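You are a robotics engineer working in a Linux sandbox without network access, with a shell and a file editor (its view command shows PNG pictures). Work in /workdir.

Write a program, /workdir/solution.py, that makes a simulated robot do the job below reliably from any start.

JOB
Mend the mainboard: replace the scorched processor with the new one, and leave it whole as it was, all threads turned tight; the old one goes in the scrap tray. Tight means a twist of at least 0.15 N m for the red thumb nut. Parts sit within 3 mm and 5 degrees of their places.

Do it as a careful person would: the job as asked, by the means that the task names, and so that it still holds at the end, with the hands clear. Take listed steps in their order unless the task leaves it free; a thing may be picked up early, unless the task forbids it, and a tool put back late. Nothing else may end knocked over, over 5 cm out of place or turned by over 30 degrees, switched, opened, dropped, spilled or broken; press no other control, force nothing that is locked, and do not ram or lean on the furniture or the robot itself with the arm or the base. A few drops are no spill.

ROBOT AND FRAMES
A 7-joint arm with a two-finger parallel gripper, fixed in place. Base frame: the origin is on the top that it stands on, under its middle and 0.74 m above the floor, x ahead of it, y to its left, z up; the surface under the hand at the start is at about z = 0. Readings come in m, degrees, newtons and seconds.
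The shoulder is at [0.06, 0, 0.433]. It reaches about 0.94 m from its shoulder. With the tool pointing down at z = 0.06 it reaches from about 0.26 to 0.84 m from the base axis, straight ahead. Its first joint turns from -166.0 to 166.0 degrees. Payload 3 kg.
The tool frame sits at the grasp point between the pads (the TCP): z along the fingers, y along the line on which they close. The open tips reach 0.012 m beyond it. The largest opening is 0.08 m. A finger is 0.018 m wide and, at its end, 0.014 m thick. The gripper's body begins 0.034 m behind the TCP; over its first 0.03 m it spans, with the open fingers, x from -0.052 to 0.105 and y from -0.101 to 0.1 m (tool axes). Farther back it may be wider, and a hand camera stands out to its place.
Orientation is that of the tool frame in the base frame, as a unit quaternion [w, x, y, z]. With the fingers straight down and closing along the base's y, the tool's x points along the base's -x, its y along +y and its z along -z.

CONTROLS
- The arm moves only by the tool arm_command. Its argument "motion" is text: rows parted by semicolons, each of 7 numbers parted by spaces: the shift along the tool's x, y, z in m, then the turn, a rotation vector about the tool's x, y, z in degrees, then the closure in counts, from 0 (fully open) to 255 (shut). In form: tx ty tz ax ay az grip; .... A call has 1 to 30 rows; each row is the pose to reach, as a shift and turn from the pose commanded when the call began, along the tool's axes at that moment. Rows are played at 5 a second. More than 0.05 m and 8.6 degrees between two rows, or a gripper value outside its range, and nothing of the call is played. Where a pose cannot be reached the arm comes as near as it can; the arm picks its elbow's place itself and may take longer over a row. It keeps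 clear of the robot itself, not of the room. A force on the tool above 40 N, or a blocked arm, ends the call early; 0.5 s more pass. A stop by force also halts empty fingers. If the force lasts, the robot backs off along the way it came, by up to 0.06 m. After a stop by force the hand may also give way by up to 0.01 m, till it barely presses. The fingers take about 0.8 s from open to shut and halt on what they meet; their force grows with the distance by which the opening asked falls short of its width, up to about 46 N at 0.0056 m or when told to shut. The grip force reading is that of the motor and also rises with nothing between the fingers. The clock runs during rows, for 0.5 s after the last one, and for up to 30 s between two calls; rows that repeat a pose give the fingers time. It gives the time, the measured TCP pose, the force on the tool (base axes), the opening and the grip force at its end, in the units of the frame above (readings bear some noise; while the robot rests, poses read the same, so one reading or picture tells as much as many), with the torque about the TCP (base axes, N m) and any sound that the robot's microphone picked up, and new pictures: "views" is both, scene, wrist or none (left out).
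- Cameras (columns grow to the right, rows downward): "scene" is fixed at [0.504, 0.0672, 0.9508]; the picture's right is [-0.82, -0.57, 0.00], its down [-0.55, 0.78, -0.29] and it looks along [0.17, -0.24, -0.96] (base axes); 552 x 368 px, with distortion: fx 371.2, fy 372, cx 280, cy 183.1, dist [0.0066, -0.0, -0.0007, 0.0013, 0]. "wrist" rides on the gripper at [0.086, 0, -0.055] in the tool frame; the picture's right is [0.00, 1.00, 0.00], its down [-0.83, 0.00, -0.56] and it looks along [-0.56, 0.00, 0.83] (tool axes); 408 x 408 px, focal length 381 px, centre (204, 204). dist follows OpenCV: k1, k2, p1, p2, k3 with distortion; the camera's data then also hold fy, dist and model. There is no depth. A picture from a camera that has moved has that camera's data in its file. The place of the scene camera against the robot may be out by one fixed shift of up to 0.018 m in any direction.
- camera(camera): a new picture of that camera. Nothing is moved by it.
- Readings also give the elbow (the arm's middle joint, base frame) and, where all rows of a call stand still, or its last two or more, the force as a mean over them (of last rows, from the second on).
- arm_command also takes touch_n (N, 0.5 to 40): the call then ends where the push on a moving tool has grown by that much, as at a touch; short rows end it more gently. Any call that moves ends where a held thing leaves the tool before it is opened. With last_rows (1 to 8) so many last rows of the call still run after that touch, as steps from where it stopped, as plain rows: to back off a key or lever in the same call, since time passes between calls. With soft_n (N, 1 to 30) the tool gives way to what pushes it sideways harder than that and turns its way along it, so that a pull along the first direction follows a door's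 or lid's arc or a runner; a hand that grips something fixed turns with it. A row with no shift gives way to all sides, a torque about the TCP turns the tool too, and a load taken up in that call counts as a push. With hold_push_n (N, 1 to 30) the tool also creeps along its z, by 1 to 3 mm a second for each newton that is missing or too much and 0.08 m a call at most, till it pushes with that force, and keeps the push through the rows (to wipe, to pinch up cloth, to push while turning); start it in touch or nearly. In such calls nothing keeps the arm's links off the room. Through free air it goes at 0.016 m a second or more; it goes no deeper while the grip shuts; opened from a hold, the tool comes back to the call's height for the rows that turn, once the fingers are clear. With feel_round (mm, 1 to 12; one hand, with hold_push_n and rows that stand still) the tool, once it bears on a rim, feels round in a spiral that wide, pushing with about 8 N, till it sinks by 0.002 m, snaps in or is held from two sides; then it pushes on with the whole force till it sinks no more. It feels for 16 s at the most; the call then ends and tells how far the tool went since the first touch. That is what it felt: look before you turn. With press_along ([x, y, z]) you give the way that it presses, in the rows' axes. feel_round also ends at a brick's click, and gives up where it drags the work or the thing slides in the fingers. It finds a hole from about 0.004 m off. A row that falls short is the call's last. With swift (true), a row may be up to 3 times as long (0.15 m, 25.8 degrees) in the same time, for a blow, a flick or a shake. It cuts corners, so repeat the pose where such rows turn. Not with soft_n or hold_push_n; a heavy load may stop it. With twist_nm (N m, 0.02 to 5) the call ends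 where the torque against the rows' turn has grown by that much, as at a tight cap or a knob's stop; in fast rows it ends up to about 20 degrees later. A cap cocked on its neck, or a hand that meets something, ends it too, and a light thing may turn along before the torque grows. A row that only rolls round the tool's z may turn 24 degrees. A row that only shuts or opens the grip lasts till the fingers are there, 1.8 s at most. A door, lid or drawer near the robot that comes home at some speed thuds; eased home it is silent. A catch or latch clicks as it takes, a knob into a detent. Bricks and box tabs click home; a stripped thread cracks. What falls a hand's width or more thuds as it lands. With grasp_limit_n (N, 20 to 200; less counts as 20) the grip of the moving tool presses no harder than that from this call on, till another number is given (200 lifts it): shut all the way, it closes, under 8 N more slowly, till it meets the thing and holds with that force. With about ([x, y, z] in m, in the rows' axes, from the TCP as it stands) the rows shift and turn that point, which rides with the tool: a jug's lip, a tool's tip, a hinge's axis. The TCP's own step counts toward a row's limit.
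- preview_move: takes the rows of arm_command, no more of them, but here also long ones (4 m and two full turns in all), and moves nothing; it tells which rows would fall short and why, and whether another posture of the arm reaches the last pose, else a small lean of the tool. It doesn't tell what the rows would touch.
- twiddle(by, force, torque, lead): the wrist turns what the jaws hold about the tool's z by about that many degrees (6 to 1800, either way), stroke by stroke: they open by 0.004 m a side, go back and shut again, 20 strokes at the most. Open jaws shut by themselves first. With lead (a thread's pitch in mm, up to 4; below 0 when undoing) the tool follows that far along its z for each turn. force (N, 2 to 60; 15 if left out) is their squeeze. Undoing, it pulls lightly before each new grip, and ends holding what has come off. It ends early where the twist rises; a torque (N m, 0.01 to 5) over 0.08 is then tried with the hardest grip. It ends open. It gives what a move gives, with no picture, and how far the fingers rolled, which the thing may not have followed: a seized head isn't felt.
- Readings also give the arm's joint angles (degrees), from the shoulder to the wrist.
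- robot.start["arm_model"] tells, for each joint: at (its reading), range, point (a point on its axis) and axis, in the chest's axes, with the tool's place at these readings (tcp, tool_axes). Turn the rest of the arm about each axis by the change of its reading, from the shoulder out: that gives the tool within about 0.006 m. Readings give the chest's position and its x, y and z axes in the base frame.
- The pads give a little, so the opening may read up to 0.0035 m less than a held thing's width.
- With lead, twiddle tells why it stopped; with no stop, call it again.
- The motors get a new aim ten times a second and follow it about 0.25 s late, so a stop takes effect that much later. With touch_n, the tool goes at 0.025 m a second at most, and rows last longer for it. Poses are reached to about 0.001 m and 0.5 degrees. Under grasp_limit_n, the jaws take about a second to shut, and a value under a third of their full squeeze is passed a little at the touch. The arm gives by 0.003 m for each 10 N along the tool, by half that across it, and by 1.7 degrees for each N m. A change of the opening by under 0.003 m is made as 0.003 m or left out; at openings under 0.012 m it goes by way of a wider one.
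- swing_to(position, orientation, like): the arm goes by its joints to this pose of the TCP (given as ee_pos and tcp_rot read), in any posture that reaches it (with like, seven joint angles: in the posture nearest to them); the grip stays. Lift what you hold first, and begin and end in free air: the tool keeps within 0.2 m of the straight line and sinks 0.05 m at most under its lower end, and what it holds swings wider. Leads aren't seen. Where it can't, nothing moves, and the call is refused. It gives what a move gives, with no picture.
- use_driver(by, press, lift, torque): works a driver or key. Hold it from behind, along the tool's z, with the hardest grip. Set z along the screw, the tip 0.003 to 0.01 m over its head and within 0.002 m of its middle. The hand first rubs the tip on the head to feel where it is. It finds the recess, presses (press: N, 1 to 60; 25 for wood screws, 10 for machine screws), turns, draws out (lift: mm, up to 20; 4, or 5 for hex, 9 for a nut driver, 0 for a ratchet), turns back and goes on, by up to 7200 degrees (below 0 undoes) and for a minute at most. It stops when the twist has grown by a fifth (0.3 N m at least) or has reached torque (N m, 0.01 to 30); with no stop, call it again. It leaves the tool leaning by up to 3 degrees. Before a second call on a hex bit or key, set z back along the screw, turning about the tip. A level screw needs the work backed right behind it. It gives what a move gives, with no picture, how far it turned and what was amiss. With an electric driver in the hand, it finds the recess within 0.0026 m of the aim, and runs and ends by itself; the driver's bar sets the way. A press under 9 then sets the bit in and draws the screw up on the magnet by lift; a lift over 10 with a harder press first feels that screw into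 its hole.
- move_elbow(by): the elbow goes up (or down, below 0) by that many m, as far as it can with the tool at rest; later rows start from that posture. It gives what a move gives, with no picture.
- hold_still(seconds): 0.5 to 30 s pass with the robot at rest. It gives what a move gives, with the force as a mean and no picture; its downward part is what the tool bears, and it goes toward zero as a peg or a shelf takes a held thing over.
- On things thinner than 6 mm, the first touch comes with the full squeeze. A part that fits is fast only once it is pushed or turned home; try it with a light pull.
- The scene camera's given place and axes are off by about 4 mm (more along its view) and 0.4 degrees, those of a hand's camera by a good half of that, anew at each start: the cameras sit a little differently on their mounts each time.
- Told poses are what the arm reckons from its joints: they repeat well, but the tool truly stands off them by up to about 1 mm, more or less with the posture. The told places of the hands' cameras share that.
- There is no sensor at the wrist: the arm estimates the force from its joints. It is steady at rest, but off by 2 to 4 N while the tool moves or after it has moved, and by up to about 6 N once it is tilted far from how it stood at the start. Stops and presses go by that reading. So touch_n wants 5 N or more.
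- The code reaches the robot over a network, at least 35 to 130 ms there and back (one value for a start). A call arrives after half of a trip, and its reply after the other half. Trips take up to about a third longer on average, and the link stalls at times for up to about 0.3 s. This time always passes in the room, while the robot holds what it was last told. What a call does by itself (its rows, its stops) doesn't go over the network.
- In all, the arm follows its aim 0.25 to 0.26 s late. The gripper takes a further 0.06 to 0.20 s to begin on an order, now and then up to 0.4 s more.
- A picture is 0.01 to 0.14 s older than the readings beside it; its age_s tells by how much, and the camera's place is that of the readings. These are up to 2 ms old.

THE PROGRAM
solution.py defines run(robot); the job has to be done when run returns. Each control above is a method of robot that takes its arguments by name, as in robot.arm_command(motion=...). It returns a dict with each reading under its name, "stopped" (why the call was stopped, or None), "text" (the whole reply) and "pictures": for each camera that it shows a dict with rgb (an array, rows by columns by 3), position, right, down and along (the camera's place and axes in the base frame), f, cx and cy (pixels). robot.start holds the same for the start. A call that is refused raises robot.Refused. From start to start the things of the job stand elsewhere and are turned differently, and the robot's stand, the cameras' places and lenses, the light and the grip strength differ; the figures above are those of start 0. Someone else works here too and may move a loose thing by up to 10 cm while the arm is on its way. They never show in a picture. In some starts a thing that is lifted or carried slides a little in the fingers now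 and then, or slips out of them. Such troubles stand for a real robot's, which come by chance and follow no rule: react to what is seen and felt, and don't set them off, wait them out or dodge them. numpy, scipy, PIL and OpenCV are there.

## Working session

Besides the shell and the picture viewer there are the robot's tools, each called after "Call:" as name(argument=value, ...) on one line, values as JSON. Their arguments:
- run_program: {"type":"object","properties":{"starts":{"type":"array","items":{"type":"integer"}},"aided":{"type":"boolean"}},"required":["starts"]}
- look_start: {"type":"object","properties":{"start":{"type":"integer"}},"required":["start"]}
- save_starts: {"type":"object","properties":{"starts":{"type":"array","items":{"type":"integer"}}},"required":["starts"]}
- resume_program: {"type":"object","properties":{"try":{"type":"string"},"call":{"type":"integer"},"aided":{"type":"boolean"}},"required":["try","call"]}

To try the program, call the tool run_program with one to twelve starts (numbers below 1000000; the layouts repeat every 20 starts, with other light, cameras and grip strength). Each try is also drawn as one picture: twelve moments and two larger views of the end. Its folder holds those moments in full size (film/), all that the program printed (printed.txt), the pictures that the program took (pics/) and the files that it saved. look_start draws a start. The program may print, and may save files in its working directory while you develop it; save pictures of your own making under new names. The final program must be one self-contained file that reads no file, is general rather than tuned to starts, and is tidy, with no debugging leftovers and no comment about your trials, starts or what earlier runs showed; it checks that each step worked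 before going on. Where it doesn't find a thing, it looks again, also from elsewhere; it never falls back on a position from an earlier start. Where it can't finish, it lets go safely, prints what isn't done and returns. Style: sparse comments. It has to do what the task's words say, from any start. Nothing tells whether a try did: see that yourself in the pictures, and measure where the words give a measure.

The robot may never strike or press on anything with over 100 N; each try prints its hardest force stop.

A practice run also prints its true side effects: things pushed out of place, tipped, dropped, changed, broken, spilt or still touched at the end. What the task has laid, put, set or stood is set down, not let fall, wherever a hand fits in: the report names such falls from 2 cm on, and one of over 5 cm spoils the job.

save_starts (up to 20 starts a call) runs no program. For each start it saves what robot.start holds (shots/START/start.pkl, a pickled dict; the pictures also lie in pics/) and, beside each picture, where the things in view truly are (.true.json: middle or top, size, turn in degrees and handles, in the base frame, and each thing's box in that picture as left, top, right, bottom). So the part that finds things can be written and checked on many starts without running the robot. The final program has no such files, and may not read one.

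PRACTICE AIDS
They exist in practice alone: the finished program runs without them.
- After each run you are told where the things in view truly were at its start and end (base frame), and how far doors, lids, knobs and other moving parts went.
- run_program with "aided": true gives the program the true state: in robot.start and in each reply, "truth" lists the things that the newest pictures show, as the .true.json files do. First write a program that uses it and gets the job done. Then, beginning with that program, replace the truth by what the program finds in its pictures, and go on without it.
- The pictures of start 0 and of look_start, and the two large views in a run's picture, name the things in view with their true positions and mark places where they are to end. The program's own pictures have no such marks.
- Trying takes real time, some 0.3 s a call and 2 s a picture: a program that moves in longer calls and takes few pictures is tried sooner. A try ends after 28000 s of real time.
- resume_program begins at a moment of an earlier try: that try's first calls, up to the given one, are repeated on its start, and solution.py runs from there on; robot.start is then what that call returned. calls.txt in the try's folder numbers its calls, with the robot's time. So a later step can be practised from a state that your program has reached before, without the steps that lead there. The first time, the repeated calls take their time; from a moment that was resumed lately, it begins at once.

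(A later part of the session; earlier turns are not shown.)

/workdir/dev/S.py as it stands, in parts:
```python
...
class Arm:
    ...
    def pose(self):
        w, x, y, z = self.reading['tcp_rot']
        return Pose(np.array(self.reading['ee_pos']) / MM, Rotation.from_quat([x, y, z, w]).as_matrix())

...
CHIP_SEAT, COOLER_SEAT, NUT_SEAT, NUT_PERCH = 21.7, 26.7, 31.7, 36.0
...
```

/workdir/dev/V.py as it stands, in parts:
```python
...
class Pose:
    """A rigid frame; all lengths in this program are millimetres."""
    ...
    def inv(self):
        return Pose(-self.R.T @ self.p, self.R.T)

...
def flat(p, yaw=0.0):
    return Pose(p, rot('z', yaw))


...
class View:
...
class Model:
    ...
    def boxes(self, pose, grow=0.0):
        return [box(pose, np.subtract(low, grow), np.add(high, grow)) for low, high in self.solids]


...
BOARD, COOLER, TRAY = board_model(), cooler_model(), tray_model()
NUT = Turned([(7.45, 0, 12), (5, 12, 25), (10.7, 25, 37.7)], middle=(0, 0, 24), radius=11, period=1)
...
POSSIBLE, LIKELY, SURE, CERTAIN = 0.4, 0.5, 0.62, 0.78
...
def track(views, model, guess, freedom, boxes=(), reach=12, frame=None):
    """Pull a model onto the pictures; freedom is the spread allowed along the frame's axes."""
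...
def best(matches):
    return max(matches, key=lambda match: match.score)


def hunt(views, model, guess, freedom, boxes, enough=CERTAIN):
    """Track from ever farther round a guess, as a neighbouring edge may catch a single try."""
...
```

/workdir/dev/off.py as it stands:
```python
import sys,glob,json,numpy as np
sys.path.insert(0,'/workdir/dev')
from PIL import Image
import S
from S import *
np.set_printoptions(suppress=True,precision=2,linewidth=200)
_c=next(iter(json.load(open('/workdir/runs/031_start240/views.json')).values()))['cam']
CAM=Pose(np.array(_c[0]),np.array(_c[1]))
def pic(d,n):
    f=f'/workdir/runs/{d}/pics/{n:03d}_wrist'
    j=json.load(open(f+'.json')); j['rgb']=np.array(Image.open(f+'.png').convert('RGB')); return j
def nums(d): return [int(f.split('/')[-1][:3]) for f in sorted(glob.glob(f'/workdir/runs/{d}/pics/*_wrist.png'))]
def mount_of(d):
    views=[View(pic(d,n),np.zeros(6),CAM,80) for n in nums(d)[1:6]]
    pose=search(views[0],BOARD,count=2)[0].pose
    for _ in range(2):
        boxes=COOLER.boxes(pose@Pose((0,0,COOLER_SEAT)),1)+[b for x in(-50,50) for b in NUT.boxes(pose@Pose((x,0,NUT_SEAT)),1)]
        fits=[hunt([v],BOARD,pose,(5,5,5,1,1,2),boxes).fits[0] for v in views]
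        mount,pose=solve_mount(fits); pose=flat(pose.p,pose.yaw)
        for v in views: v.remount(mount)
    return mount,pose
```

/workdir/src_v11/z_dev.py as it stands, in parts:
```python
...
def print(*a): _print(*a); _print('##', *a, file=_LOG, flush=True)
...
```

Call:
run_program(starts=[352,353,354,355,356,357,358,359,360,361,362,363])

```text
start 352: the program ran to its end; ended at 1218 s after 339 calls; force stops 0; side effects: none; picture: runs/047_start352/film.png
truly, at the start (base frame, m): processor middle [0.675, -0.135, 0.018], turned 180.0 degrees; finned cooler middle [0.58, -0.303, 0.04], turned -180.0 degrees; red thumb nut middle [0.63, -0.303, 0.051], turned -180.0 degrees; red thumb nut middle [0.53, -0.303, 0.051], turned -180.0 degrees; scrap tray top [0.545, -0.142, 0.004], turned -165.0 degrees; scrap tray middle [0.545, -0.142, 0.011], turned -165.0 degrees; cartridge fuse middle [0.32, -0.169, 0.011], turned -180.0 degrees; chip stand middle [0.675, -0.135, 0.008], turned 180.0 degrees
truly, at the end (base frame, m): finned cooler middle [0.581, -0.305, 0.04], turned 179.0 degrees; red thumb nut middle [0.63, -0.306, 0.051], turned -6.0 degrees; red thumb nut middle [0.53, -0.304, 0.05], turned -55.0 degrees; scorched processor middle [0.545, -0.142, 0.007], turned -164.0 degrees; scrap tray top [0.544, -0.142, 0.004], turned -165.0 degrees; mainboard middle [0.58, -0.297, 0.02], turned 179.0 degrees; scrap tray middle [0.544, -0.142, 0.011], turned -165.0 degrees; chip stand middle [0.675, -0.135, 0.008], turned 180.0 degrees; orange fuse carton middle [0.785, -0.3, 0.009], turned -90.0 degrees; leaflet middle [0.61, -0.589, 0.133], turned 180.0 degrees; white triac carton middle [0.785, -0.17, 0.009], turned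 -90.0 degrees; fuse rest middle [0.32, -0.19, 0.005], turned 180.0 degrees; cartridge fuse middle [0.32, -0.169, 0.011], turned -180.0 degrees; blue mailer right inner wall middle [0.879, -0.209, 0.002], turned to 0.0 degrees (shut 90.0, open 0.0); dimmer cover middle [0.247, -0.395, 0.041], turned 180.0 degrees; blue mailer right wall top middle [0.912, -0.209, 0.002], turned to 0.0 degrees (shut 90.0, open 0.0)
truly, parts that move: blue mailer right inner wall turns from 90 (shut) to 0 (open) degrees: 0 at the start, 0 to 0 on the way, 0 at the end; blue mailer right lid wing turns from 90 (shut) to 0 (open) degrees: 0 at the start, 0 to 0 on the way, 0 at the end; blue mailer right wall top turns from 90 (shut) to 0 (open) degrees: 0 at the start, 0 to 0 on the way, 0 at the end; blue mailer right back ear turns from 90 (shut) to 0 (open) degrees: 0 at the start, 0 to 0 on the way, 0 at the end; blue mailer right outer wall turns from 90 (shut) to 0 (open) degrees: -0 at the start, -0 to -0 on the way, -0 at the end; blue mailer right front ear turns from 90 (shut) to 0 (open) degrees: -0 at the start, -0 to -0 on the way, -0 at the end
Done: find the mainboard
Done: take off the first nut
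Done: take off the second nut
Done: lift off the cooler
Done: put the scorched processor in the scrap tray
Done: seat the new processor
Done: put the cooler back
Done: screw on the first nut
Done: screw on the second nut
Done: tighten both nuts
Done: look the work over

start 353: the program ran to its end; ended at 1137 s after 317 calls; force stops 0; side effects: none; picture: runs/047_start353/film.png
truly, at the start (base frame, m): processor middle [0.725, -0.085, 0.018], turned 180.0 degrees; finned cooler middle [0.63, -0.253, 0.04], turned -180.0 degrees; red thumb nut middle [0.68, -0.253, 0.051], turned -180.0 degrees; red thumb nut middle [0.58, -0.253, 0.051], turned -180.0 degrees; scrap tray top [0.617, -0.084, 0.004], turned 53.0 degrees; mainboard middle [0.63, -0.245, 0.02], turned -180.0 degrees; scrap tray middle [0.617, -0.084, 0.011], turned 53.0 degrees; cartridge fuse middle [0.37, -0.163, 0.011], turned -180.0 degrees; cartridge fuse middle [0.37, -0.119, 0.011], turned -180.0 degrees; fuse rest middle [0.37, -0.14, 0.005], turned 180.0 degrees; chip stand middle [0.725, -0.085, 0.008], turned 180.0 degrees; dimmer cover middle [0.297, -0.345, 0.041], turned 180.0 degrees; white triac carton middle [0.835, -0.12, 0.009], turned -90.0 degrees; orange fuse carton middle [0.835, -0.25, 0.009], turned -90.0 degrees; leaflet middle [0.66, -0.539, 0.133], turned 180.0 degrees
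truly, at the end (base frame, m): finned cooler middle [0.63, -0.255, 0.04], turned 177.0 degrees; red thumb nut middle [0.68, -0.257, 0.051], turned -9.0 degrees; red thumb nut middle [0.58, -0.253, 0.05], turned -57.0 degrees; scorched processor middle [0.617, -0.086, 0.007], turned -127.0 degrees; scrap tray top [0.617, -0.086, 0.004], turned 53.0 degrees; mainboard middle [0.63, -0.247, 0.02], turned 178.0 degrees; scrap tray middle [0.617, -0.086, 0.011], turned 53.0 degrees; chip stand middle [0.725, -0.085, 0.008], turned 180.0 degrees; orange fuse carton middle [0.835, -0.25, 0.009], turned -90.0 degrees; leaflet middle [0.66, -0.539, 0.133], turned 180.0 degrees; white triac carton middle [0.835, -0.12, 0.009], turned -90.0 degrees; fuse rest middle [0.37, -0.14, 0.005], turned 180.0 degrees; cartridge fuse middle [0.37, -0.119, 0.011], turned -180.0 degrees; blue mailer right inner wall middle [0.929, -0.159, 0.002], turned to 0.0 degrees (shut 90.0, open 0.0); dimmer cover middle [0.297, -0.345, 0.041], turned 180.0 degrees; blue mailer right wall top middle [0.962, -0.159, 0.002], turned to 0.0 degrees (shut 90.0, open 0.0)
truly, parts that move: blue mailer right inner wall turns from 90 (shut) to 0 (open) degrees: 0 at the start, 0 to 0 on the way, 0 at the end; blue mailer right wall top turns from 90 (shut) to 0 (open) degrees: 0 at the start, 0 to 0 on the way, 0 at the end; blue mailer right back ear turns from 90 (shut) to 0 (open) degrees: 0 at the start, 0 to 0 on the way, 0 at the end; blue mailer right outer wall turns from 90 (shut) to 0 (open) degrees: -0 at the start, -0 to -0 on the way, -0 at the end; blue mailer right lid wing turns from 90 (shut) to 0 (open) degrees: 0 at the start, 0 to 0 on the way, 0 at the end; blue mailer right front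 ear turns from 90 (shut) to 0 (open) degrees: -0 at the start, -0 to -0 on the way, -0 at the end
Done: find the mainboard
Done: take off the first nut
Done: take off the second nut
Done: lift off the cooler
Done: put the scorched processor in the scrap tray
Done: seat the new processor
Done: put the cooler back
Done: screw on the first nut
Done: screw on the second nut
Done: tighten both nuts
Done: look the work over

start 354: the program ran to its end; ended at 1320 s after 378 calls; force stops 0; side effects: none; picture: runs/047_start354/film.png
truly, at the start (base frame, m): processor middle [0.625, -0.085, 0.018], turned 180.0 degrees; finned cooler middle [0.53, -0.253, 0.04], turned -180.0 degrees; red thumb nut middle [0.58, -0.253, 0.051], turned -180.0 degrees; red thumb nut middle [0.48, -0.253, 0.051], turned -180.0 degrees; scrap tray top [0.371, -0.26, 0.004], turned -21.0 degrees; chip stand middle [0.625, -0.085, 0.008], turned 180.0 degrees; mainboard middle [0.53, -0.245, 0.02], turned -180.0 degrees; white triac carton middle [0.735, -0.12, 0.009], turned -90.0 degrees; scrap tray middle [0.371, -0.26, 0.011], turned -21.0 degrees; orange fuse carton middle [0.735, -0.25, 0.009], turned -90.0 degrees
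truly, at the end (base frame, m): finned cooler middle [0.531, -0.254, 0.04], turned 179.0 degrees; red thumb nut middle [0.581, -0.255, 0.051], turned 2.0 degrees; red thumb nut middle [0.481, -0.254, 0.05], turned -31.0 degrees; scorched processor middle [0.372, -0.26, 0.007], turned -22.0 degrees; mainboard middle [0.531, -0.246, 0.02], turned 180.0 degrees; scrap tray middle [0.371, -0.26, 0.011], turned -22.0 degrees; chip stand middle [0.625, -0.085, 0.008], turned 180.0 degrees; orange fuse carton middle [0.735, -0.25, 0.009], turned -90.0 degrees; leaflet middle [0.56, -0.539, 0.133], turned 180.0 degrees; white triac carton middle [0.735, -0.12, 0.009], turned -90.0 degrees; fuse rest middle [0.27, -0.14, 0.005], turned 180.0 degrees; cartridge fuse middle [0.27, -0.119, 0.011], turned -180.0 degrees; blue mailer right inner wall middle [0.829, -0.159, 0.002], turned to 0.0 degrees (shut 90.0, open 0.0); dimmer cover middle [0.197, -0.345, 0.041], turned 180.0 degrees; blue mailer right wall top middle [0.862, -0.159, 0.002], turned to 0.0 degrees (shut 90.0, open 0.0); ring choke middle [0.2, -0.115, 0.007], turned -180.0 degrees
truly, parts that move: blue mailer right inner wall turns from 90 (shut) to 0 (open) degrees: 0 at the start, 0 to 0 on the way, 0 at the end; blue mailer right wall top turns from 90 (shut) to 0 (open) degrees: 0 at the start, 0 to 0 on the way, 0 at the end; blue mailer right back ear turns from 90 (shut) to 0 (open) degrees: 0 at the start, 0 to 0 on the way, 0 at the end; blue mailer right outer wall turns from 90 (shut) to 0 (open) degrees: -0 at the start, -0 to -0 on the way, -0 at the end; blue mailer right lid wing turns from 90 (shut) to 0 (open) degrees: 0 at the start, 0 to 0 on the way, 0 at the end; blue mailer right front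 ear turns from 90 (shut) to 0 (open) degrees: -0 at the start, -0 to -0 on the way, -0 at the end; blue mailer lid turns from 90 (shut) to 0 (open) degrees: -0 at the start, -0 to -0 on the way, -0 at the end; blue mailer front wall turns from 90 (shut) to 0 (open) degrees: 0 at the start, 0 to 0 on the way, 0 at the end
Done: find the mainboard
Done: take off the first nut
Done: take off the second nut
Done: lift off the cooler
Done: put the scorched processor in the scrap tray
Done: seat the new processor
Done: put the cooler back
Done: screw on the first nut
Done: screw on the second nut
Done: tighten both nuts
Done: look the work over

start 355: the program ran to its end; ended at 1543 s after 500 calls; force stops 0; side effects: none; picture: runs/047_start355/film.png
truly, at the start (base frame, m): processor middle [0.725, -0.085, 0.018], turned 180.0 degrees; finned cooler middle [0.63, -0.253, 0.04], turned -180.0 degrees; red thumb nut middle [0.68, -0.253, 0.051], turned -180.0 degrees; red thumb nut middle [0.58, -0.253, 0.051], turned -180.0 degrees; scrap tray top [0.621, -0.087, 0.004], turned -174.0 degrees; scrap tray middle [0.621, -0.087, 0.011], turned -174.0 degrees; mainboard middle [0.63, -0.245, 0.02], turned -180.0 degrees; cartridge fuse middle [0.37, -0.119, 0.011], turned -180.0 degrees; cartridge fuse middle [0.37, -0.163, 0.011], turned -180.0 degrees; chip stand middle [0.725, -0.085, 0.008], turned 180.0 degrees; fuse rest middle [0.37, -0.14, 0.005], turned 180.0 degrees; white triac carton middle [0.835, -0.12, 0.009], turned -90.0 degrees; dimmer cover middle [0.297, -0.345, 0.041], turned 180.0 degrees; orange fuse carton middle [0.835, -0.25, 0.009], turned -90.0 degrees
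truly, at the end (base frame, m): finned cooler middle [0.631, -0.255, 0.04], turned 179.0 degrees; red thumb nut middle [0.681, -0.255, 0.051], turned -13.0 degrees; red thumb nut middle [0.581, -0.253, 0.05], turned 3.0 degrees; scorched processor middle [0.623, -0.086, 0.007], turned -174.0 degrees; scrap tray top [0.622, -0.087, 0.004], turned -174.0 degrees; mainboard middle [0.631, -0.246, 0.02], turned 179.0 degrees; scrap tray middle [0.622, -0.087, 0.011], turned -174.0 degrees; chip stand middle [0.725, -0.085, 0.008], turned 180.0 degrees; orange fuse carton middle [0.835, -0.25, 0.009], turned -90.0 degrees; leaflet middle [0.662, -0.545, 0.133], turned -180.0 degrees; white triac carton middle [0.835, -0.12, 0.009], turned -90.0 degrees; cartridge fuse middle [0.37, -0.163, 0.011], turned -180.0 degrees; fuse rest middle [0.37, -0.14, 0.005], turned 180.0 degrees; cartridge fuse middle [0.37, -0.119, 0.011], turned -180.0 degrees; blue mailer right inner wall middle [0.929, -0.159, 0.002], turned to 0.0 degrees (shut 90.0, open 0.0); dimmer cover middle [0.297, -0.345, 0.041], turned 180.0 degrees
truly, parts that move: blue mailer right inner wall turns from 90 (shut) to 0 (open) degrees: 0 at the start, 0 to 0 on the way, 0 at the end; blue mailer right wall top turns from 90 (shut) to 0 (open) degrees: 0 at the start, 0 to 0 on the way, 0 at the end; blue mailer right back ear turns from 90 (shut) to 0 (open) degrees: 0 at the start, 0 to 0 on the way, 0 at the end; blue mailer right lid wing turns from 90 (shut) to 0 (open) degrees: 0 at the start, 0 to 0 on the way, 0 at the end; blue mailer right outer wall turns from 90 (shut) to 0 (open) degrees: -0 at the start, -0 to -0 on the way, -0 at the end; blue mailer right front ear turns from 90 (shut) to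 0 (open) degrees: -0 at the start, -0 to -0 on the way, -0 at the end
Done: find the mainboard
Done: take off the first nut
Done: take off the second nut
Done: lift off the cooler
Done: put the scorched processor in the scrap tray
Mishap: the part slipped out of the fingers
Mishap: the part slipped out of the fingers
Done: seat the new processor
Done: put the cooler back
Done: screw on the first nut
Done: screw on the second nut
Done: tighten both nuts
Done: look the work over

start 356: the program ran to its end; ended at 1224 s after 336 calls; force stops 0; side effects: none; picture: runs/047_start356/film.png
truly, at the start (base frame, m): processor middle [0.675, -0.185, 0.018], turned 180.0 degrees; finned cooler middle [0.58, -0.353, 0.04], turned -180.0 degrees; red thumb nut middle [0.63, -0.353, 0.051], turned -180.0 degrees; red thumb nut middle [0.53, -0.353, 0.051], turned -180.0 degrees; scrap tray top [0.543, -0.187, 0.004], turned -123.0 degrees; scrap tray middle [0.543, -0.187, 0.011], turned -123.0 degrees
truly, at the end (base frame, m): finned cooler middle [0.579, -0.348, 0.04], turned 179.0 degrees; red thumb nut middle [0.629, -0.349, 0.051], turned 141.0 degrees; red thumb nut middle [0.529, -0.347, 0.05], turned -50.0 degrees; scorched processor middle [0.544, -0.186, 0.007], turned -123.0 degrees; scrap tray top [0.544, -0.186, 0.004], turned -123.0 degrees; mainboard middle [0.579, -0.34, 0.02], turned 179.0 degrees; scrap tray middle [0.544, -0.186, 0.011], turned -123.0 degrees; chip stand middle [0.675, -0.185, 0.008], turned 180.0 degrees; orange fuse carton middle [0.785, -0.35, 0.009], turned -90.0 degrees; leaflet middle [0.61, -0.639, 0.133], turned 180.0 degrees; white triac carton middle [0.785, -0.22, 0.009], turned -90.0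 degrees; fuse rest middle [0.32, -0.24, 0.005], turned 180.0 degrees; cartridge fuse middle [0.32, -0.219, 0.011], turned -180.0 degrees; blue mailer right inner wall middle [0.879, -0.259, 0.002], turned to 0.0 degrees (shut 90.0, open 0.0); dimmer cover middle [0.247, -0.445, 0.041], turned 180.0 degrees; blue mailer right wall top middle [0.912, -0.259, 0.002], turned to 0.0 degrees (shut 90.0, open 0.0)
truly, parts that move: blue mailer right inner wall turns from 90 (shut) to 0 (open) degrees: 0 at the start, 0 to 0 on the way, 0 at the end; blue mailer right wall top turns from 90 (shut) to 0 (open) degrees: 0 at the start, 0 to 0 on the way, 0 at the end; blue mailer right back ear turns from 90 (shut) to 0 (open) degrees: 0 at the start, 0 to 0 on the way, 0 at the end; blue mailer right outer wall turns from 90 (shut) to 0 (open) degrees: -0 at the start, -0 to -0 on the way, -0 at the end; blue mailer right lid wing turns from 90 (shut) to 0 (open) degrees: 0 at the start, 0 to 0 on the way, 0 at the end; blue mailer right front ear turns from 90 (shut) to 0 (open) degrees: -0 at the start, -0 to -0 on the way, -0 at the end
Done: find the mainboard
Done: take off the first nut
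Done: take off the second nut
Done: lift off the cooler
Done: put the scorched processor in the scrap tray
Done: seat the new processor
Done: put the cooler back
Done: screw on the first nut
Done: screw on the second nut
Done: tighten both nuts
Done: look the work over

start 357: the program ran to its end; ended at 1332 s after 364 calls; force stops 0; side effects: none; picture: runs/047_start357/film.png
truly, at the start (base frame, m): processor middle [0.725, -0.135, 0.018], turned 180.0 degrees; finned cooler middle [0.63, -0.303, 0.04], turned -180.0 degrees; red thumb nut middle [0.68, -0.303, 0.051], turned -180.0 degrees; red thumb nut middle [0.58, -0.303, 0.051], turned -180.0 degrees; scrap tray top [0.591, -0.126, 0.004], turned 121.0 degrees; scrap tray middle [0.591, -0.126, 0.011], turned 121.0 degrees
truly, at the end (base frame, m): finned cooler middle [0.629, -0.302, 0.04], turned 179.0 degrees; red thumb nut middle [0.679, -0.302, 0.051], turned 155.0 degrees; red thumb nut middle [0.579, -0.301, 0.05], turned -75.0 degrees; scorched processor middle [0.593, -0.127, 0.007], turned -59.0 degrees; scrap tray top [0.593, -0.128, 0.004], turned 121.0 degrees; mainboard middle [0.629, -0.294, 0.02], turned 179.0 degrees; scrap tray middle [0.593, -0.128, 0.011], turned 121.0 degrees; chip stand middle [0.725, -0.135, 0.008], turned 180.0 degrees; orange fuse carton middle [0.835, -0.3, 0.009], turned -90.0 degrees; leaflet middle [0.66, -0.589, 0.133], turned 180.0 degrees; white triac carton middle [0.835, -0.17, 0.009], turned -90.0 degrees; blue mailer right inner wall middle [0.929, -0.209, 0.002], turned to 0.0 degrees (shut 90.0, open 0.0); dimmer cover middle [0.297, -0.395, 0.041], turned 180.0 degrees; blue mailer right wall top middle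 [0.962, -0.209, 0.002], turned to 0.0 degrees (shut 90.0, open 0.0)
truly, parts that move: blue mailer right inner wall turns from 90 (shut) to 0 (open) degrees: 0 at the start, 0 to 0 on the way, 0 at the end; blue mailer right lid wing turns from 90 (shut) to 0 (open) degrees: 0 at the start, 0 to 0 on the way, 0 at the end; blue mailer right wall top turns from 90 (shut) to 0 (open) degrees: 0 at the start, 0 to 0 on the way, 0 at the end; blue mailer right back ear turns from 90 (shut) to 0 (open) degrees: 0 at the start, 0 to 0 on the way, 0 at the end; blue mailer right outer wall turns from 90 (shut) to 0 (open) degrees: -0 at the start, -0 to -0 on the way, -0 at the end; blue mailer right front ear turns from 90 (shut) to 0 (open) degrees: -0 at the start, -0 to -0 on the way, -0 at the end
Done: find the mainboard
Done: take off the first nut
Done: take off the second nut
Done: lift off the cooler
Done: put the scorched processor in the scrap tray
Mishap: the part slipped out of the fingers
Done: seat the new processor
Done: put the cooler back
Done: screw on the first nut
Done: screw on the second nut
Done: tighten both nuts
Done: look the work over

start 358: the program ran to its end; ended at 1742 s after 673 calls; force stops 0; side effects: none; picture: runs/047_start358/film.png
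truly, at the start (base frame, m): processor middle [0.725, -0.135, 0.018], turned 180.0 degrees; finned cooler middle [0.63, -0.303, 0.04], turned -180.0 degrees; red thumb nut middle [0.68, -0.303, 0.051], turned -180.0 degrees; red thumb nut middle [0.58, -0.303, 0.051], turned -180.0 degrees; scrap tray top [0.605, -0.143, 0.004], turned 27.0 degrees; leaflet middle [0.065, -0.589, 0.133], turned 180.0 degrees; dimmer cover middle [0.297, -0.395, 0.041], turned 180.0 degrees; cross screwdriver middle [0.065, -0.45, 0.015], turned -180.0 degrees; screw rack middle [0.065, -0.397, 0.006], turned 180.0 degrees; orange relay middle [0.235, -0.277, 0.014], turned 180.0 degrees; triac module middle [0.235, -0.225, 0.017], turned 180.0 degrees; ring choke middle [0.3, -0.225, 0.007], turned -180.0 degrees; dimmer chassis middle [0.065, -0.256, 0.029], turned 180.0 degrees
truly, at the end (base frame, m): finned cooler middle [0.626, -0.301, 0.04], turned 178.0 degrees; red thumb nut middle [0.677, -0.301, 0.05], turned 140.0 degrees; scorched processor middle [0.606, -0.144, 0.007], turned -153.0 degrees; scrap tray top [0.606, -0.144, 0.004], turned 27.0 degrees; mainboard middle [0.628, -0.292, 0.02], turned 178.0 degrees; orange fuse carton middle [0.835, -0.3, 0.009], turned -90.0 degrees; scrap tray middle [0.606, -0.144, 0.011], turned 27.0 degrees; chip stand middle [0.725, -0.135, 0.008], turned 180.0 degrees; white triac carton middle [0.835, -0.17, 0.009], turned -90.0 degrees; leaflet middle [0.66, -0.589, 0.133], turned 180.0 degrees; blue mailer right inner wall middle [0.929, -0.209, 0.002], turned to 0.0 degrees (shut 90.0, open 0.0); blue mailer right wall top middle [0.962, -0.209, 0.002], turned to 0.0 degrees (shut 90.0, open 0.0); cartridge fuse middle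 [0.37, -0.213, 0.011], turned -180.0 degrees; fuse rest middle [0.37, -0.19, 0.005], turned 180.0 degrees; cartridge fuse middle [0.37, -0.169, 0.011], turned -180.0 degrees; blue mailer right back ear middle [1.005, -0.295, 0.002], turned to 0.0 degrees (shut 90.0, open 0.0)
truly, parts that move: blue mailer right inner wall turns from 90 (shut) to 0 (open) degrees: 0 at the start, 0 to 0 on the way, 0 at the end; blue mailer right wall top turns from 90 (shut) to 0 (open) degrees: 0 at the start, 0 to 0 on the way, 0 at the end; blue mailer right back ear turns from 90 (shut) to 0 (open) degrees: 0 at the start, 0 to 0 on the way, 0 at the end; blue mailer right lid wing turns from 90 (shut) to 0 (open) degrees: 0 at the start, 0 to 0 on the way, 0 at the end; blue mailer right outer wall turns from 90 (shut) to 0 (open) degrees: -0 at the start, -0 to -0 on the way, -0 at the end; blue mailer right front ear turns from 90 (shut) to 0 (open) degrees: -0 at the start, -0 to -0 on the way, -0 at the end
Done: find the mainboard
Done: take off the first nut
Done: take off the second nut
Done: lift off the cooler
Done: put the scorched processor in the scrap tray
Done: seat the new processor
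Done: put the cooler back
Done: screw on the first nut
Done: screw on the second nut
Stopped: the nuts are tight, but sit deeper than they did. Not done: tighten both nuts; look the work over

start 359: the program ran to its end; ended at 1566 s after 442 calls; force stops 0; side effects: none; picture: runs/047_start359/film.png
truly, at the start (base frame, m): processor middle [0.775, -0.185, 0.018], turned 180.0 degrees; finned cooler middle [0.68, -0.353, 0.04], turned -180.0 degrees; red thumb nut middle [0.73, -0.353, 0.051], turned -180.0 degrees; red thumb nut middle [0.63, -0.353, 0.051], turned -180.0 degrees; scorched processor middle [0.68, -0.353, 0.024], turned 180.0 degrees; scrap tray top [0.599, -0.201, 0.004], turned 176.0 degrees; orange relay middle [0.285, -0.327, 0.014], turned 180.0 degrees; triac module middle [0.285, -0.275, 0.017], turned 180.0 degrees; dimmer cover middle [0.347, -0.445, 0.041], turned 180.0 degrees; triac module middle [0.285, -0.215, 0.017], turned 180.0 degrees; ring choke middle [0.35, -0.275, 0.007], turned -180.0 degrees; ring choke middle [0.35, -0.215, 0.007], turned -180.0 degrees; dimmer chassis middle [0.115, -0.306, 0.029], turned 180.0 degrees; cartridge fuse middle [0.42, -0.263, 0.011], turned -180.0 degrees; fuse rest middle [0.42, -0.24, 0.005], turned 180.0 degrees; cartridge fuse middle [0.42, -0.219, 0.011], turned -180.0 degrees
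truly, at the end (base frame, m): finned cooler middle [0.677, -0.35, 0.04], turned 177.0 degrees; red thumb nut middle [0.728, -0.351, 0.051], turned 136.0 degrees; red thumb nut middle [0.628, -0.347, 0.05], turned 92.0 degrees; scorched processor middle [0.599, -0.199, 0.007], turned 176.0 degrees; scrap tray top [0.598, -0.201, 0.004], turned 176.0 degrees; mainboard middle [0.679, -0.341, 0.02], turned 178.0 degrees; scrap tray middle [0.598, -0.201, 0.011], turned 176.0 degrees; chip stand middle [0.775, -0.185, 0.008], turned 180.0 degrees; orange fuse carton middle [0.885, -0.35, 0.009], turned -90.0 degrees; leaflet middle [0.71, -0.639, 0.133], turned 180.0 degrees; white triac carton middle [0.885, -0.22, 0.009], turned -90.0 degrees; cartridge fuse middle [0.42, -0.263, 0.011], turned -180.0 degrees; fuse rest middle [0.42, -0.24, 0.005], turned 180.0 degrees; cartridge fuse middle [0.42, -0.219, 0.011], turned -180.0 degrees; blue mailer right inner wall middle [0.979, -0.259, 0.002], turned to 0.0 degrees (shut 90.0, open 0.0); dimmer cover middle [0.347, -0.445, 0.041], turned 180.0 degrees
truly, parts that move: blue mailer right inner wall turns from 90 (shut) to 0 (open) degrees: 0 at the start, 0 to 0 on the way, 0 at the end; blue mailer right wall top turns from 90 (shut) to 0 (open) degrees: 0 at the start, 0 to 0 on the way, 0 at the end; blue mailer right back ear turns from 90 (shut) to 0 (open) degrees: 0 at the start, 0 to 0 on the way, 0 at the end; blue mailer right front ear turns from 90 (shut) to 0 (open) degrees: -0 at the start, -0 to -0 on the way, -0 at the end; blue mailer right outer wall turns from 90 (shut) to 0 (open) degrees: -0 at the start, -0 to -0 on the way, -0 at the end
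Done: find the mainboard
Done: take off the first nut
Done: take off the second nut
Done: lift off the cooler
Mishap: the part slipped out of the fingers
Done: put the scorched processor in the scrap tray
Mishap: the part slipped out of the fingers
Done: seat the new processor
Done: put the cooler back
Done: screw on the first nut
Done: screw on the second nut
Done: tighten both nuts
Done: look the work over

start 360: the program ran to its end; ended at 1221 s after 332 calls; force stops 0; side effects: none; picture: runs/047_start360/film.png
truly, at the start (base frame, m): processor middle [0.725, -0.085, 0.018], turned 180.0 degrees; finned cooler middle [0.63, -0.253, 0.04], turned -180.0 degrees; red thumb nut middle [0.68, -0.253, 0.051], turned -180.0 degrees; red thumb nut middle [0.58, -0.253, 0.051], turned -180.0 degrees; scrap tray top [0.527, -0.094, 0.004], turned -158.0 degrees; scrap tray middle [0.527, -0.094, 0.011], turned -158.0 degrees; cartridge fuse middle [0.37, -0.119, 0.011], turned -180.0 degrees; fuse rest middle [0.37, -0.14, 0.005], turned 180.0 degrees; cartridge fuse middle [0.37, -0.163, 0.011], turned -180.0 degrees; chip stand middle [0.725, -0.085, 0.008], turned 180.0 degrees; ring choke middle [0.3, -0.175, 0.007], turned 180.0 degrees; mainboard middle [0.63, -0.245, 0.02], turned 180.0 degrees
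truly, at the end (base frame, m): finned cooler middle [0.628, -0.251, 0.04], turned 180.0 degrees; red thumb nut middle [0.678, -0.252, 0.051], turned -8.0 degrees; red thumb nut middle [0.578, -0.251, 0.05], turned -70.0 degrees; scorched processor middle [0.527, -0.093, 0.007], turned -158.0 degrees; scrap tray top [0.526, -0.094, 0.004], turned -158.0 degrees; mainboard middle [0.628, -0.243, 0.02], turned 180.0 degrees; scrap tray middle [0.526, -0.094, 0.011], turned -158.0 degrees; chip stand middle [0.725, -0.085, 0.008], turned -180.0 degrees; orange fuse carton middle [0.835, -0.25, 0.009], turned -90.0 degrees; leaflet middle [0.66, -0.539, 0.133], turned 180.0 degrees; white triac carton middle [0.835, -0.12, 0.009], turned -90.0 degrees; cartridge fuse middle [0.37, -0.163, 0.011], turned -180.0 degrees; fuse rest middle [0.37, -0.14, 0.005], turned 180.0 degrees; cartridge fuse middle [0.37, -0.119, 0.011], turned -180.0 degrees; blue mailer right inner wall middle [0.929, -0.159, 0.002], turned to 0.0 degrees (shut 90.0, open 0.0); dimmer cover middle [0.297, -0.345, 0.041], turned 180.0 degrees
truly, parts that move: blue mailer right inner wall turns from 90 (shut) to 0 (open) degrees: 0 at the start, 0 to 0 on the way, 0 at the end; blue mailer right wall top turns from 90 (shut) to 0 (open) degrees: 0 at the start, 0 to 0 on the way, 0 at the end; blue mailer right back ear turns from 90 (shut) to 0 (open) degrees: 0 at the start, 0 to 0 on the way, 0 at the end; blue mailer right outer wall turns from 90 (shut) to 0 (open) degrees: -0 at the start, -0 to -0 on the way, -0 at the end; blue mailer right lid wing turns from 90 (shut) to 0 (open) degrees: 0 at the start, 0 to 0 on the way, 0 at the end; blue mailer right front ear turns from 90 (shut) to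 0 (open) degrees: -0 at the start, -0 to -0 on the way, -0 at the end
Done: find the mainboard
Done: take off the first nut
Mishap: the part slipped out of the fingers
Done: take off the second nut
Done: lift off the cooler
Done: put the scorched processor in the scrap tray
Done: seat the new processor
Done: put the cooler back
Done: screw on the first nut
Done: screw on the second nut
Done: tighten both nuts
Done: look the work over

start 361: the program ran to its end; ended at 1233 s after 355 calls; force stops 0; side effects: none; picture: runs/047_start361/film.png
truly, at the start (base frame, m): processor middle [0.675, -0.085, 0.018], turned 180.0 degrees; finned cooler middle [0.58, -0.253, 0.04], turned -180.0 degrees; red thumb nut middle [0.63, -0.253, 0.051], turned -180.0 degrees; red thumb nut middle [0.53, -0.253, 0.051], turned -180.0 degrees; scrap tray top [0.496, -0.099, 0.004], turned -93.0 degrees; mainboard middle [0.58, -0.245, 0.02], turned 180.0 degrees; scrap tray middle [0.496, -0.099, 0.011], turned -93.0 degrees; cartridge fuse middle [0.32, -0.163, 0.011], turned -180.0 degrees; fuse rest middle [0.32, -0.14, 0.005], turned 180.0 degrees; cartridge fuse middle [0.32, -0.119, 0.011], turned -180.0 degrees; dimmer cover middle [0.247, -0.345, 0.041], turned 180.0 degrees; leaflet middle [0.61, -0.539, 0.133], turned 180.0 degrees; chip stand middle [0.675, -0.085, 0.008], turned 180.0 degrees; ring choke middle [0.25, -0.175, 0.007], turned 180.0 degrees; ring choke middle [0.25, -0.115, 0.007], turned 180.0 degrees; orange fuse carton middle [0.785, -0.25, 0.009], turned -90.0 degrees
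truly, at the end (base frame, m): finned cooler middle [0.579, -0.255, 0.04], turned 179.0 degrees; red thumb nut middle [0.629, -0.256, 0.051], turned -6.0 degrees; red thumb nut middle [0.529, -0.254, 0.05], turned -40.0 degrees; scorched processor middle [0.496, -0.098, 0.007], turned -93.0 degrees; scrap tray top [0.496, -0.098, 0.004], turned -93.0 degrees; mainboard middle [0.579, -0.247, 0.02], turned 179.0 degrees; scrap tray middle [0.496, -0.098, 0.011], turned -93.0 degrees; chip stand middle [0.675, -0.085, 0.008], turned -180.0 degrees; orange fuse carton middle [0.785, -0.25, 0.009], turned -90.0 degrees; leaflet middle [0.61, -0.539, 0.133], turned 180.0 degrees; white triac carton middle [0.785, -0.12, 0.009], turned -90.0 degrees; cartridge fuse middle [0.32, -0.163, 0.011], turned -180.0 degrees; fuse rest middle [0.32, -0.14, 0.005], turned 180.0 degrees; cartridge fuse middle [0.32, -0.119, 0.011], turned -180.0 degrees; dimmer cover middle [0.247, -0.345, 0.041], turned 180.0 degrees; blue mailer right inner wall middle [0.879, -0.159, 0.002], turned to 0.0 degrees (shut 90.0, open 0.0)
truly, parts that move: blue mailer right inner wall turns from 90 (shut) to 0 (open) degrees: 0 at the start, 0 to 0 on the way, 0 at the end; blue mailer right wall top turns from 90 (shut) to 0 (open) degrees: 0 at the start, 0 to 0 on the way, 0 at the end; blue mailer right back ear turns from 90 (shut) to 0 (open) degrees: 0 at the start, 0 to 0 on the way, 0 at the end; blue mailer right outer wall turns from 90 (shut) to 0 (open) degrees: -0 at the start, -0 to -0 on the way, -0 at the end; blue mailer right front ear turns from 90 (shut) to 0 (open) degrees: -0 at the start, -0 to -0 on the way, -0 at the end; blue mailer right lid wing turns from 90 (shut)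 to 0 (open) degrees: 0 at the start, 0 to 0 on the way, 0 at the end
Done: find the mainboard
Done: take off the first nut
Done: take off the second nut
Done: lift off the cooler
Done: put the scorched processor in the scrap tray
Done: seat the new processor
Done: put the cooler back
Done: screw on the first nut
Done: screw on the second nut
Done: tighten both nuts
Done: look the work over

start 362: the program ran to its end; ended at 1187 s after 328 calls; force stops 0; side effects: none; picture: runs/047_start362/film.png
truly, at the start (base frame, m): processor middle [0.725, -0.085, 0.018], turned 180.0 degrees; finned cooler middle [0.63, -0.253, 0.04], turned -180.0 degrees; red thumb nut middle [0.68, -0.253, 0.051], turned -180.0 degrees; red thumb nut middle [0.58, -0.253, 0.051], turned -180.0 degrees; scrap tray top [0.545, -0.093, 0.004], turned 95.0 degrees; cartridge fuse middle [0.37, -0.163, 0.011], turned -180.0 degrees; cartridge fuse middle [0.37, -0.119, 0.011], turned -180.0 degrees; fuse rest middle [0.37, -0.14, 0.005], turned 180.0 degrees; scrap tray middle [0.545, -0.093, 0.011], turned 95.0 degrees; ring choke middle [0.3, -0.175, 0.007], turned -180.0 degrees; ring choke middle [0.3, -0.115, 0.007], turned -180.0 degrees; dimmer cover middle [0.297, -0.345, 0.041], turned 180.0 degrees; mainboard middle [0.63, -0.245, 0.02], turned -180.0 degrees; triac module middle [0.235, -0.115, 0.017], turned 180.0 degrees; chip stand middle [0.725, -0.085, 0.008], turned 180.0 degrees
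truly, at the end (base frame, m): finned cooler middle [0.628, -0.249, 0.04], turned 180.0 degrees; red thumb nut middle [0.678, -0.249, 0.051], turned -7.0 degrees; red thumb nut middle [0.578, -0.248, 0.05], turned -64.0 degrees; scorched processor middle [0.545, -0.092, 0.007], turned -85.0 degrees; scrap tray top [0.546, -0.092, 0.004], turned 95.0 degrees; mainboard middle [0.629, -0.241, 0.02], turned 179.0 degrees; scrap tray middle [0.546, -0.092, 0.011], turned 95.0 degrees; chip stand middle [0.725, -0.085, 0.008], turned 180.0 degrees; orange fuse carton middle [0.835, -0.25, 0.009], turned -90.0 degrees; leaflet middle [0.66, -0.539, 0.133], turned 180.0 degrees; white triac carton middle [0.835, -0.12, 0.009], turned -90.0 degrees; cartridge fuse middle [0.37, -0.163, 0.011], turned -180.0 degrees; fuse rest middle [0.37, -0.14, 0.005], turned 180.0 degrees; cartridge fuse middle [0.37, -0.119, 0.011], turned -180.0 degrees; blue mailer right inner wall middle [0.929, -0.159, 0.002], turned to 0.0 degrees (shut 90.0, open 0.0); dimmer cover middle [0.297, -0.345, 0.041], turned 180.0 degrees
truly, parts that move: blue mailer right inner wall turns from 90 (shut) to 0 (open) degrees: 0 at the start, 0 to 0 on the way, 0 at the end; blue mailer right wall top turns from 90 (shut) to 0 (open) degrees: 0 at the start, 0 to 0 on the way, 0 at the end; blue mailer right back ear turns from 90 (shut) to 0 (open) degrees: 0 at the start, 0 to 0 on the way, 0 at the end; blue mailer right lid wing turns from 90 (shut) to 0 (open) degrees: 0 at the start, 0 to 0 on the way, 0 at the end; blue mailer right outer wall turns from 90 (shut) to 0 (open) degrees: -0 at the start, -0 to -0 on the way, -0 at the end; blue mailer right front ear turns from 90 (shut) to 0 (open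) degrees: -0 at the start, -0 to -0 on the way, -0 at the end
Done: find the mainboard
Done: take off the first nut
Done: take off the second nut
Done: lift off the cooler
Done: put the scorched processor in the scrap tray
Done: seat the new processor
Done: put the cooler back
Done: screw on the first nut
Done: screw on the second nut
Done: tighten both nuts
Done: look the work over

start 363: the program ran to its end; ended at 1269 s after 361 calls; force stops 0; side effects: none; picture: runs/047_start363/film.png
truly, at the start (base frame, m): processor middle [0.625, -0.135, 0.018], turned 180.0 degrees; finned cooler middle [0.53, -0.303, 0.04], turned -180.0 degrees; red thumb nut middle [0.58, -0.303, 0.051], turned -180.0 degrees; red thumb nut middle [0.48, -0.303, 0.051], turned -180.0 degrees; scrap tray top [0.503, -0.105, 0.004], turned -178.0 degrees; scrap tray middle [0.503, -0.105, 0.011], turned -178.0 degrees; mainboard middle [0.53, -0.295, 0.02], turned -180.0 degrees; cartridge fuse middle [0.27, -0.213, 0.011], turned -180.0 degrees; cartridge fuse middle [0.27, -0.169, 0.011], turned -180.0 degrees; fuse rest middle [0.27, -0.19, 0.005], turned 180.0 degrees; chip stand middle [0.625, -0.135, 0.008], turned 180.0 degrees; dimmer cover middle [0.197, -0.395, 0.041], turned 180.0 degrees; white triac carton middle [0.735, -0.17, 0.009], turned -90.0 degrees; orange fuse carton middle [0.735, -0.3, 0.009], turned -90.0 degrees; leaflet middle [0.56, -0.589, 0.133], turned 180.0 degrees
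truly, at the end (base frame, m): finned cooler middle [0.529, -0.306, 0.04], turned 179.0 degrees; red thumb nut middle [0.579, -0.307, 0.051], turned -29.0 degrees; red thumb nut middle [0.479, -0.305, 0.05], turned -61.0 degrees; scorched processor middle [0.503, -0.106, 0.007], turned -178.0 degrees; scrap tray top [0.502, -0.105, 0.004], turned -178.0 degrees; mainboard middle [0.529, -0.298, 0.02], turned 178.0 degrees; chip stand middle [0.625, -0.133, 0.008], turned 179.0 degrees; scrap tray middle [0.502, -0.105, 0.011], turned -178.0 degrees; orange fuse carton middle [0.735, -0.3, 0.009], turned -90.0 degrees; leaflet middle [0.56, -0.589, 0.133], turned 180.0 degrees; white triac carton middle [0.735, -0.17, 0.009], turned -90.0 degrees; dimmer cover middle [0.197, -0.395, 0.041], turned 180.0 degrees; blue mailer right inner wall middle [0.829, -0.209, 0.002], turned to 0.0 degrees (shut 90.0, open 0.0); blue mailer right wall top middle [0.862, -0.209, 0.002], turned to 0.0 degrees (shut 90.0, open 0.0)
truly, parts that move: blue mailer right inner wall turns from 90 (shut) to 0 (open) degrees: 0 at the start, 0 to 0 on the way, 0 at the end; blue mailer right wall top turns from 90 (shut) to 0 (open) degrees: 0 at the start, 0 to 0 on the way, 0 at the end; blue mailer right back ear turns from 90 (shut) to 0 (open) degrees: 0 at the start, 0 to 0 on the way, 0 at the end; blue mailer right lid wing turns from 90 (shut) to 0 (open) degrees: 0 at the start, 0 to 0 on the way, 0 at the end; blue mailer right outer wall turns from 90 (shut) to 0 (open) degrees: -0 at the start, -0 to -0 on the way, -0 at the end; blue mailer right front ear turns from 90 (shut) to 0 (open) degrees: -0 at the start, -0 to -0 on the way, -0 at the end
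Done: find the mainboard
Done: take off the first nut
Done: take off the second nut
Done: lift off the cooler
Done: put the scorched processor in the scrap tray
Mishap: the part slipped out of the fingers
Done: seat the new processor
Done: put the cooler back
Done: screw on the first nut
Done: screw on the second nut
Done: tighten both nuts
Done: look the work over
```

```bash
cd /workdir/dev && cat > gg.py <<'E'
from off import *
def gauges(d):
    mount,b=mount_of(d); ref={}; out=[]
    cams=[int(l.split()[0]) for l in open(f'/workdir/runs/{d}/calls.txt') if 'camera' in l]
    allp=[f.split('/')[-1] for f in sorted(glob.glob(f'/workdir/runs/{d}/pics/*.png'))][2:]
    call={int(f[:3]):c for f,c in zip(allp,cams)}
    for n in nums(d)[6:]:
        p=pic(d,n)
        if not 0.173<p['position'][2]<0.179: continue
        v=View(p,mount,CAM,36)
        x=50*np.sign((b.inv()@v.tool).p[0])
        cb=COOLER.boxes(b@Pose((0,0,COOLER_SEAT)),1); nb=lambda x:NUT.boxes(b@Pose((x,0,NUT_SEAT)),1)
        m=hunt([v],BOARD,b,(3,3,0,0,0,2),cb+nb(50)+nb(-50))
        if m.score<SURE: continue
        b=flat(m.pose.p,m.pose.yaw)
        k=best(track([v],NUT,b@Pose((x,0,NUT_SEAT+up)),(0.1,0.1,3,0,0,0),cb+nb(-x),6) for up in (0,3,6))
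        h=k.pose.p[2]-b.p[2]
        out.append((call[n],'A' if x<0 else 'B',round(h,2),round(450*(h-ref.setdefault(x,h)))))
    return out
if __name__=='__main__':
    for d in sys.argv[1:]: print(d,' '.join(f'{c}:{w}{h}({g})' for c,w,h,g in gauges(d)))
E
python gg.py 047_start358 047_start359 047_start357 038_start338
```

```text
047_start358 18:A31.78(0) 26:A33.88(946) 34:A35.93(1869) 56:B31.62(0) 64:B33.53(859) 72:B35.49(1742) 202:A36.45(2105) 210:A34.45(1202) 218:A31.87(43) 233:B36.12(2026) 241:B33.78(973) 249:B31.94(141) 251:A31.87(42) 281:B32.0(172) 307:A31.01(-347) 321:B31.63(3) 335:A30.92(-387) 349:A31.09(-310) 351:B31.31(-139) 353:B31.33(-132) 371:A31.09(-308) 389:A31.44(-150) 396:A31.97(86) 398:B31.78(71) 405:B31.94(144) 407:A31.97(86) 437:B32.04(186) 463:A31.05(-328) 477:B31.7(34) 491:A31.08(-315) 505:A31.04(-330) 507:B31.34(-125) 509:B31.3(-143) 527:A31.02(-342) 546:A31.49(-130) 553:A32.02(109) 555:B31.8(79) 562:B31.85(103) 564:A31.84(26) 594:B31.78(71) 624:A31.28(-223) 638:B31.47(-66) 652:A31.03(-336) 670:A30.94(-377) 672:B31.37(-113)
047_start359 20:A31.65(0) 28:A33.84(984) 36:A35.5(1735) 60:B30.95(0) 68:B33.41(1105) 76:B35.05(1845) 261:A36.34(2112) 268:A35.1(1554) 275:A33.41(791) 284:A31.96(141) 291:A31.71(27) 308:B35.96(2254) 316:B34.0(1370) 323:B32.78(822) 330:B31.21(116) 337:A31.87(99) 355:B31.28(148) 385:A31.82(77) 403:B31.24(129) 417:B31.14(83) 431:A31.82(75) 433:B31.15(89)
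047_start357 19:A31.5(0) 27:A33.58(936) 35:A35.68(1879) 59:B31.58(0) 67:B33.49(860) 75:B35.5(1762) 226:A36.39(2198) 234:A34.45(1325) 242:A32.43(416) 250:A31.69(84) 265:B36.33(2139) 273:B34.29(1220) 280:B33.1(685) 287:B31.56(-8) 289:A31.61(50) 311:B31.61(12) 325:A31.47(-16) 339:B31.55(-12) 353:A31.54(17) 355:B31.45(-59)
038_start338 19:A31.83(0) 27:A33.83(898) 35:A35.86(1810) 58:B31.63(0) 66:B33.5(839) 74:B35.67(1815) 254:A36.55(2121) 262:A34.22(1075) 270:A32.18(158) 278:A31.84(4) 295:B36.5(2189) 303:B34.46(1272) 311:B32.11(213) 318:B31.68(21) 320:A31.84(5) 342:B31.92(127) 356:A31.68(-67) 370:B31.7(30) 396:A31.76(-34) 398:B31.62(-5)
```

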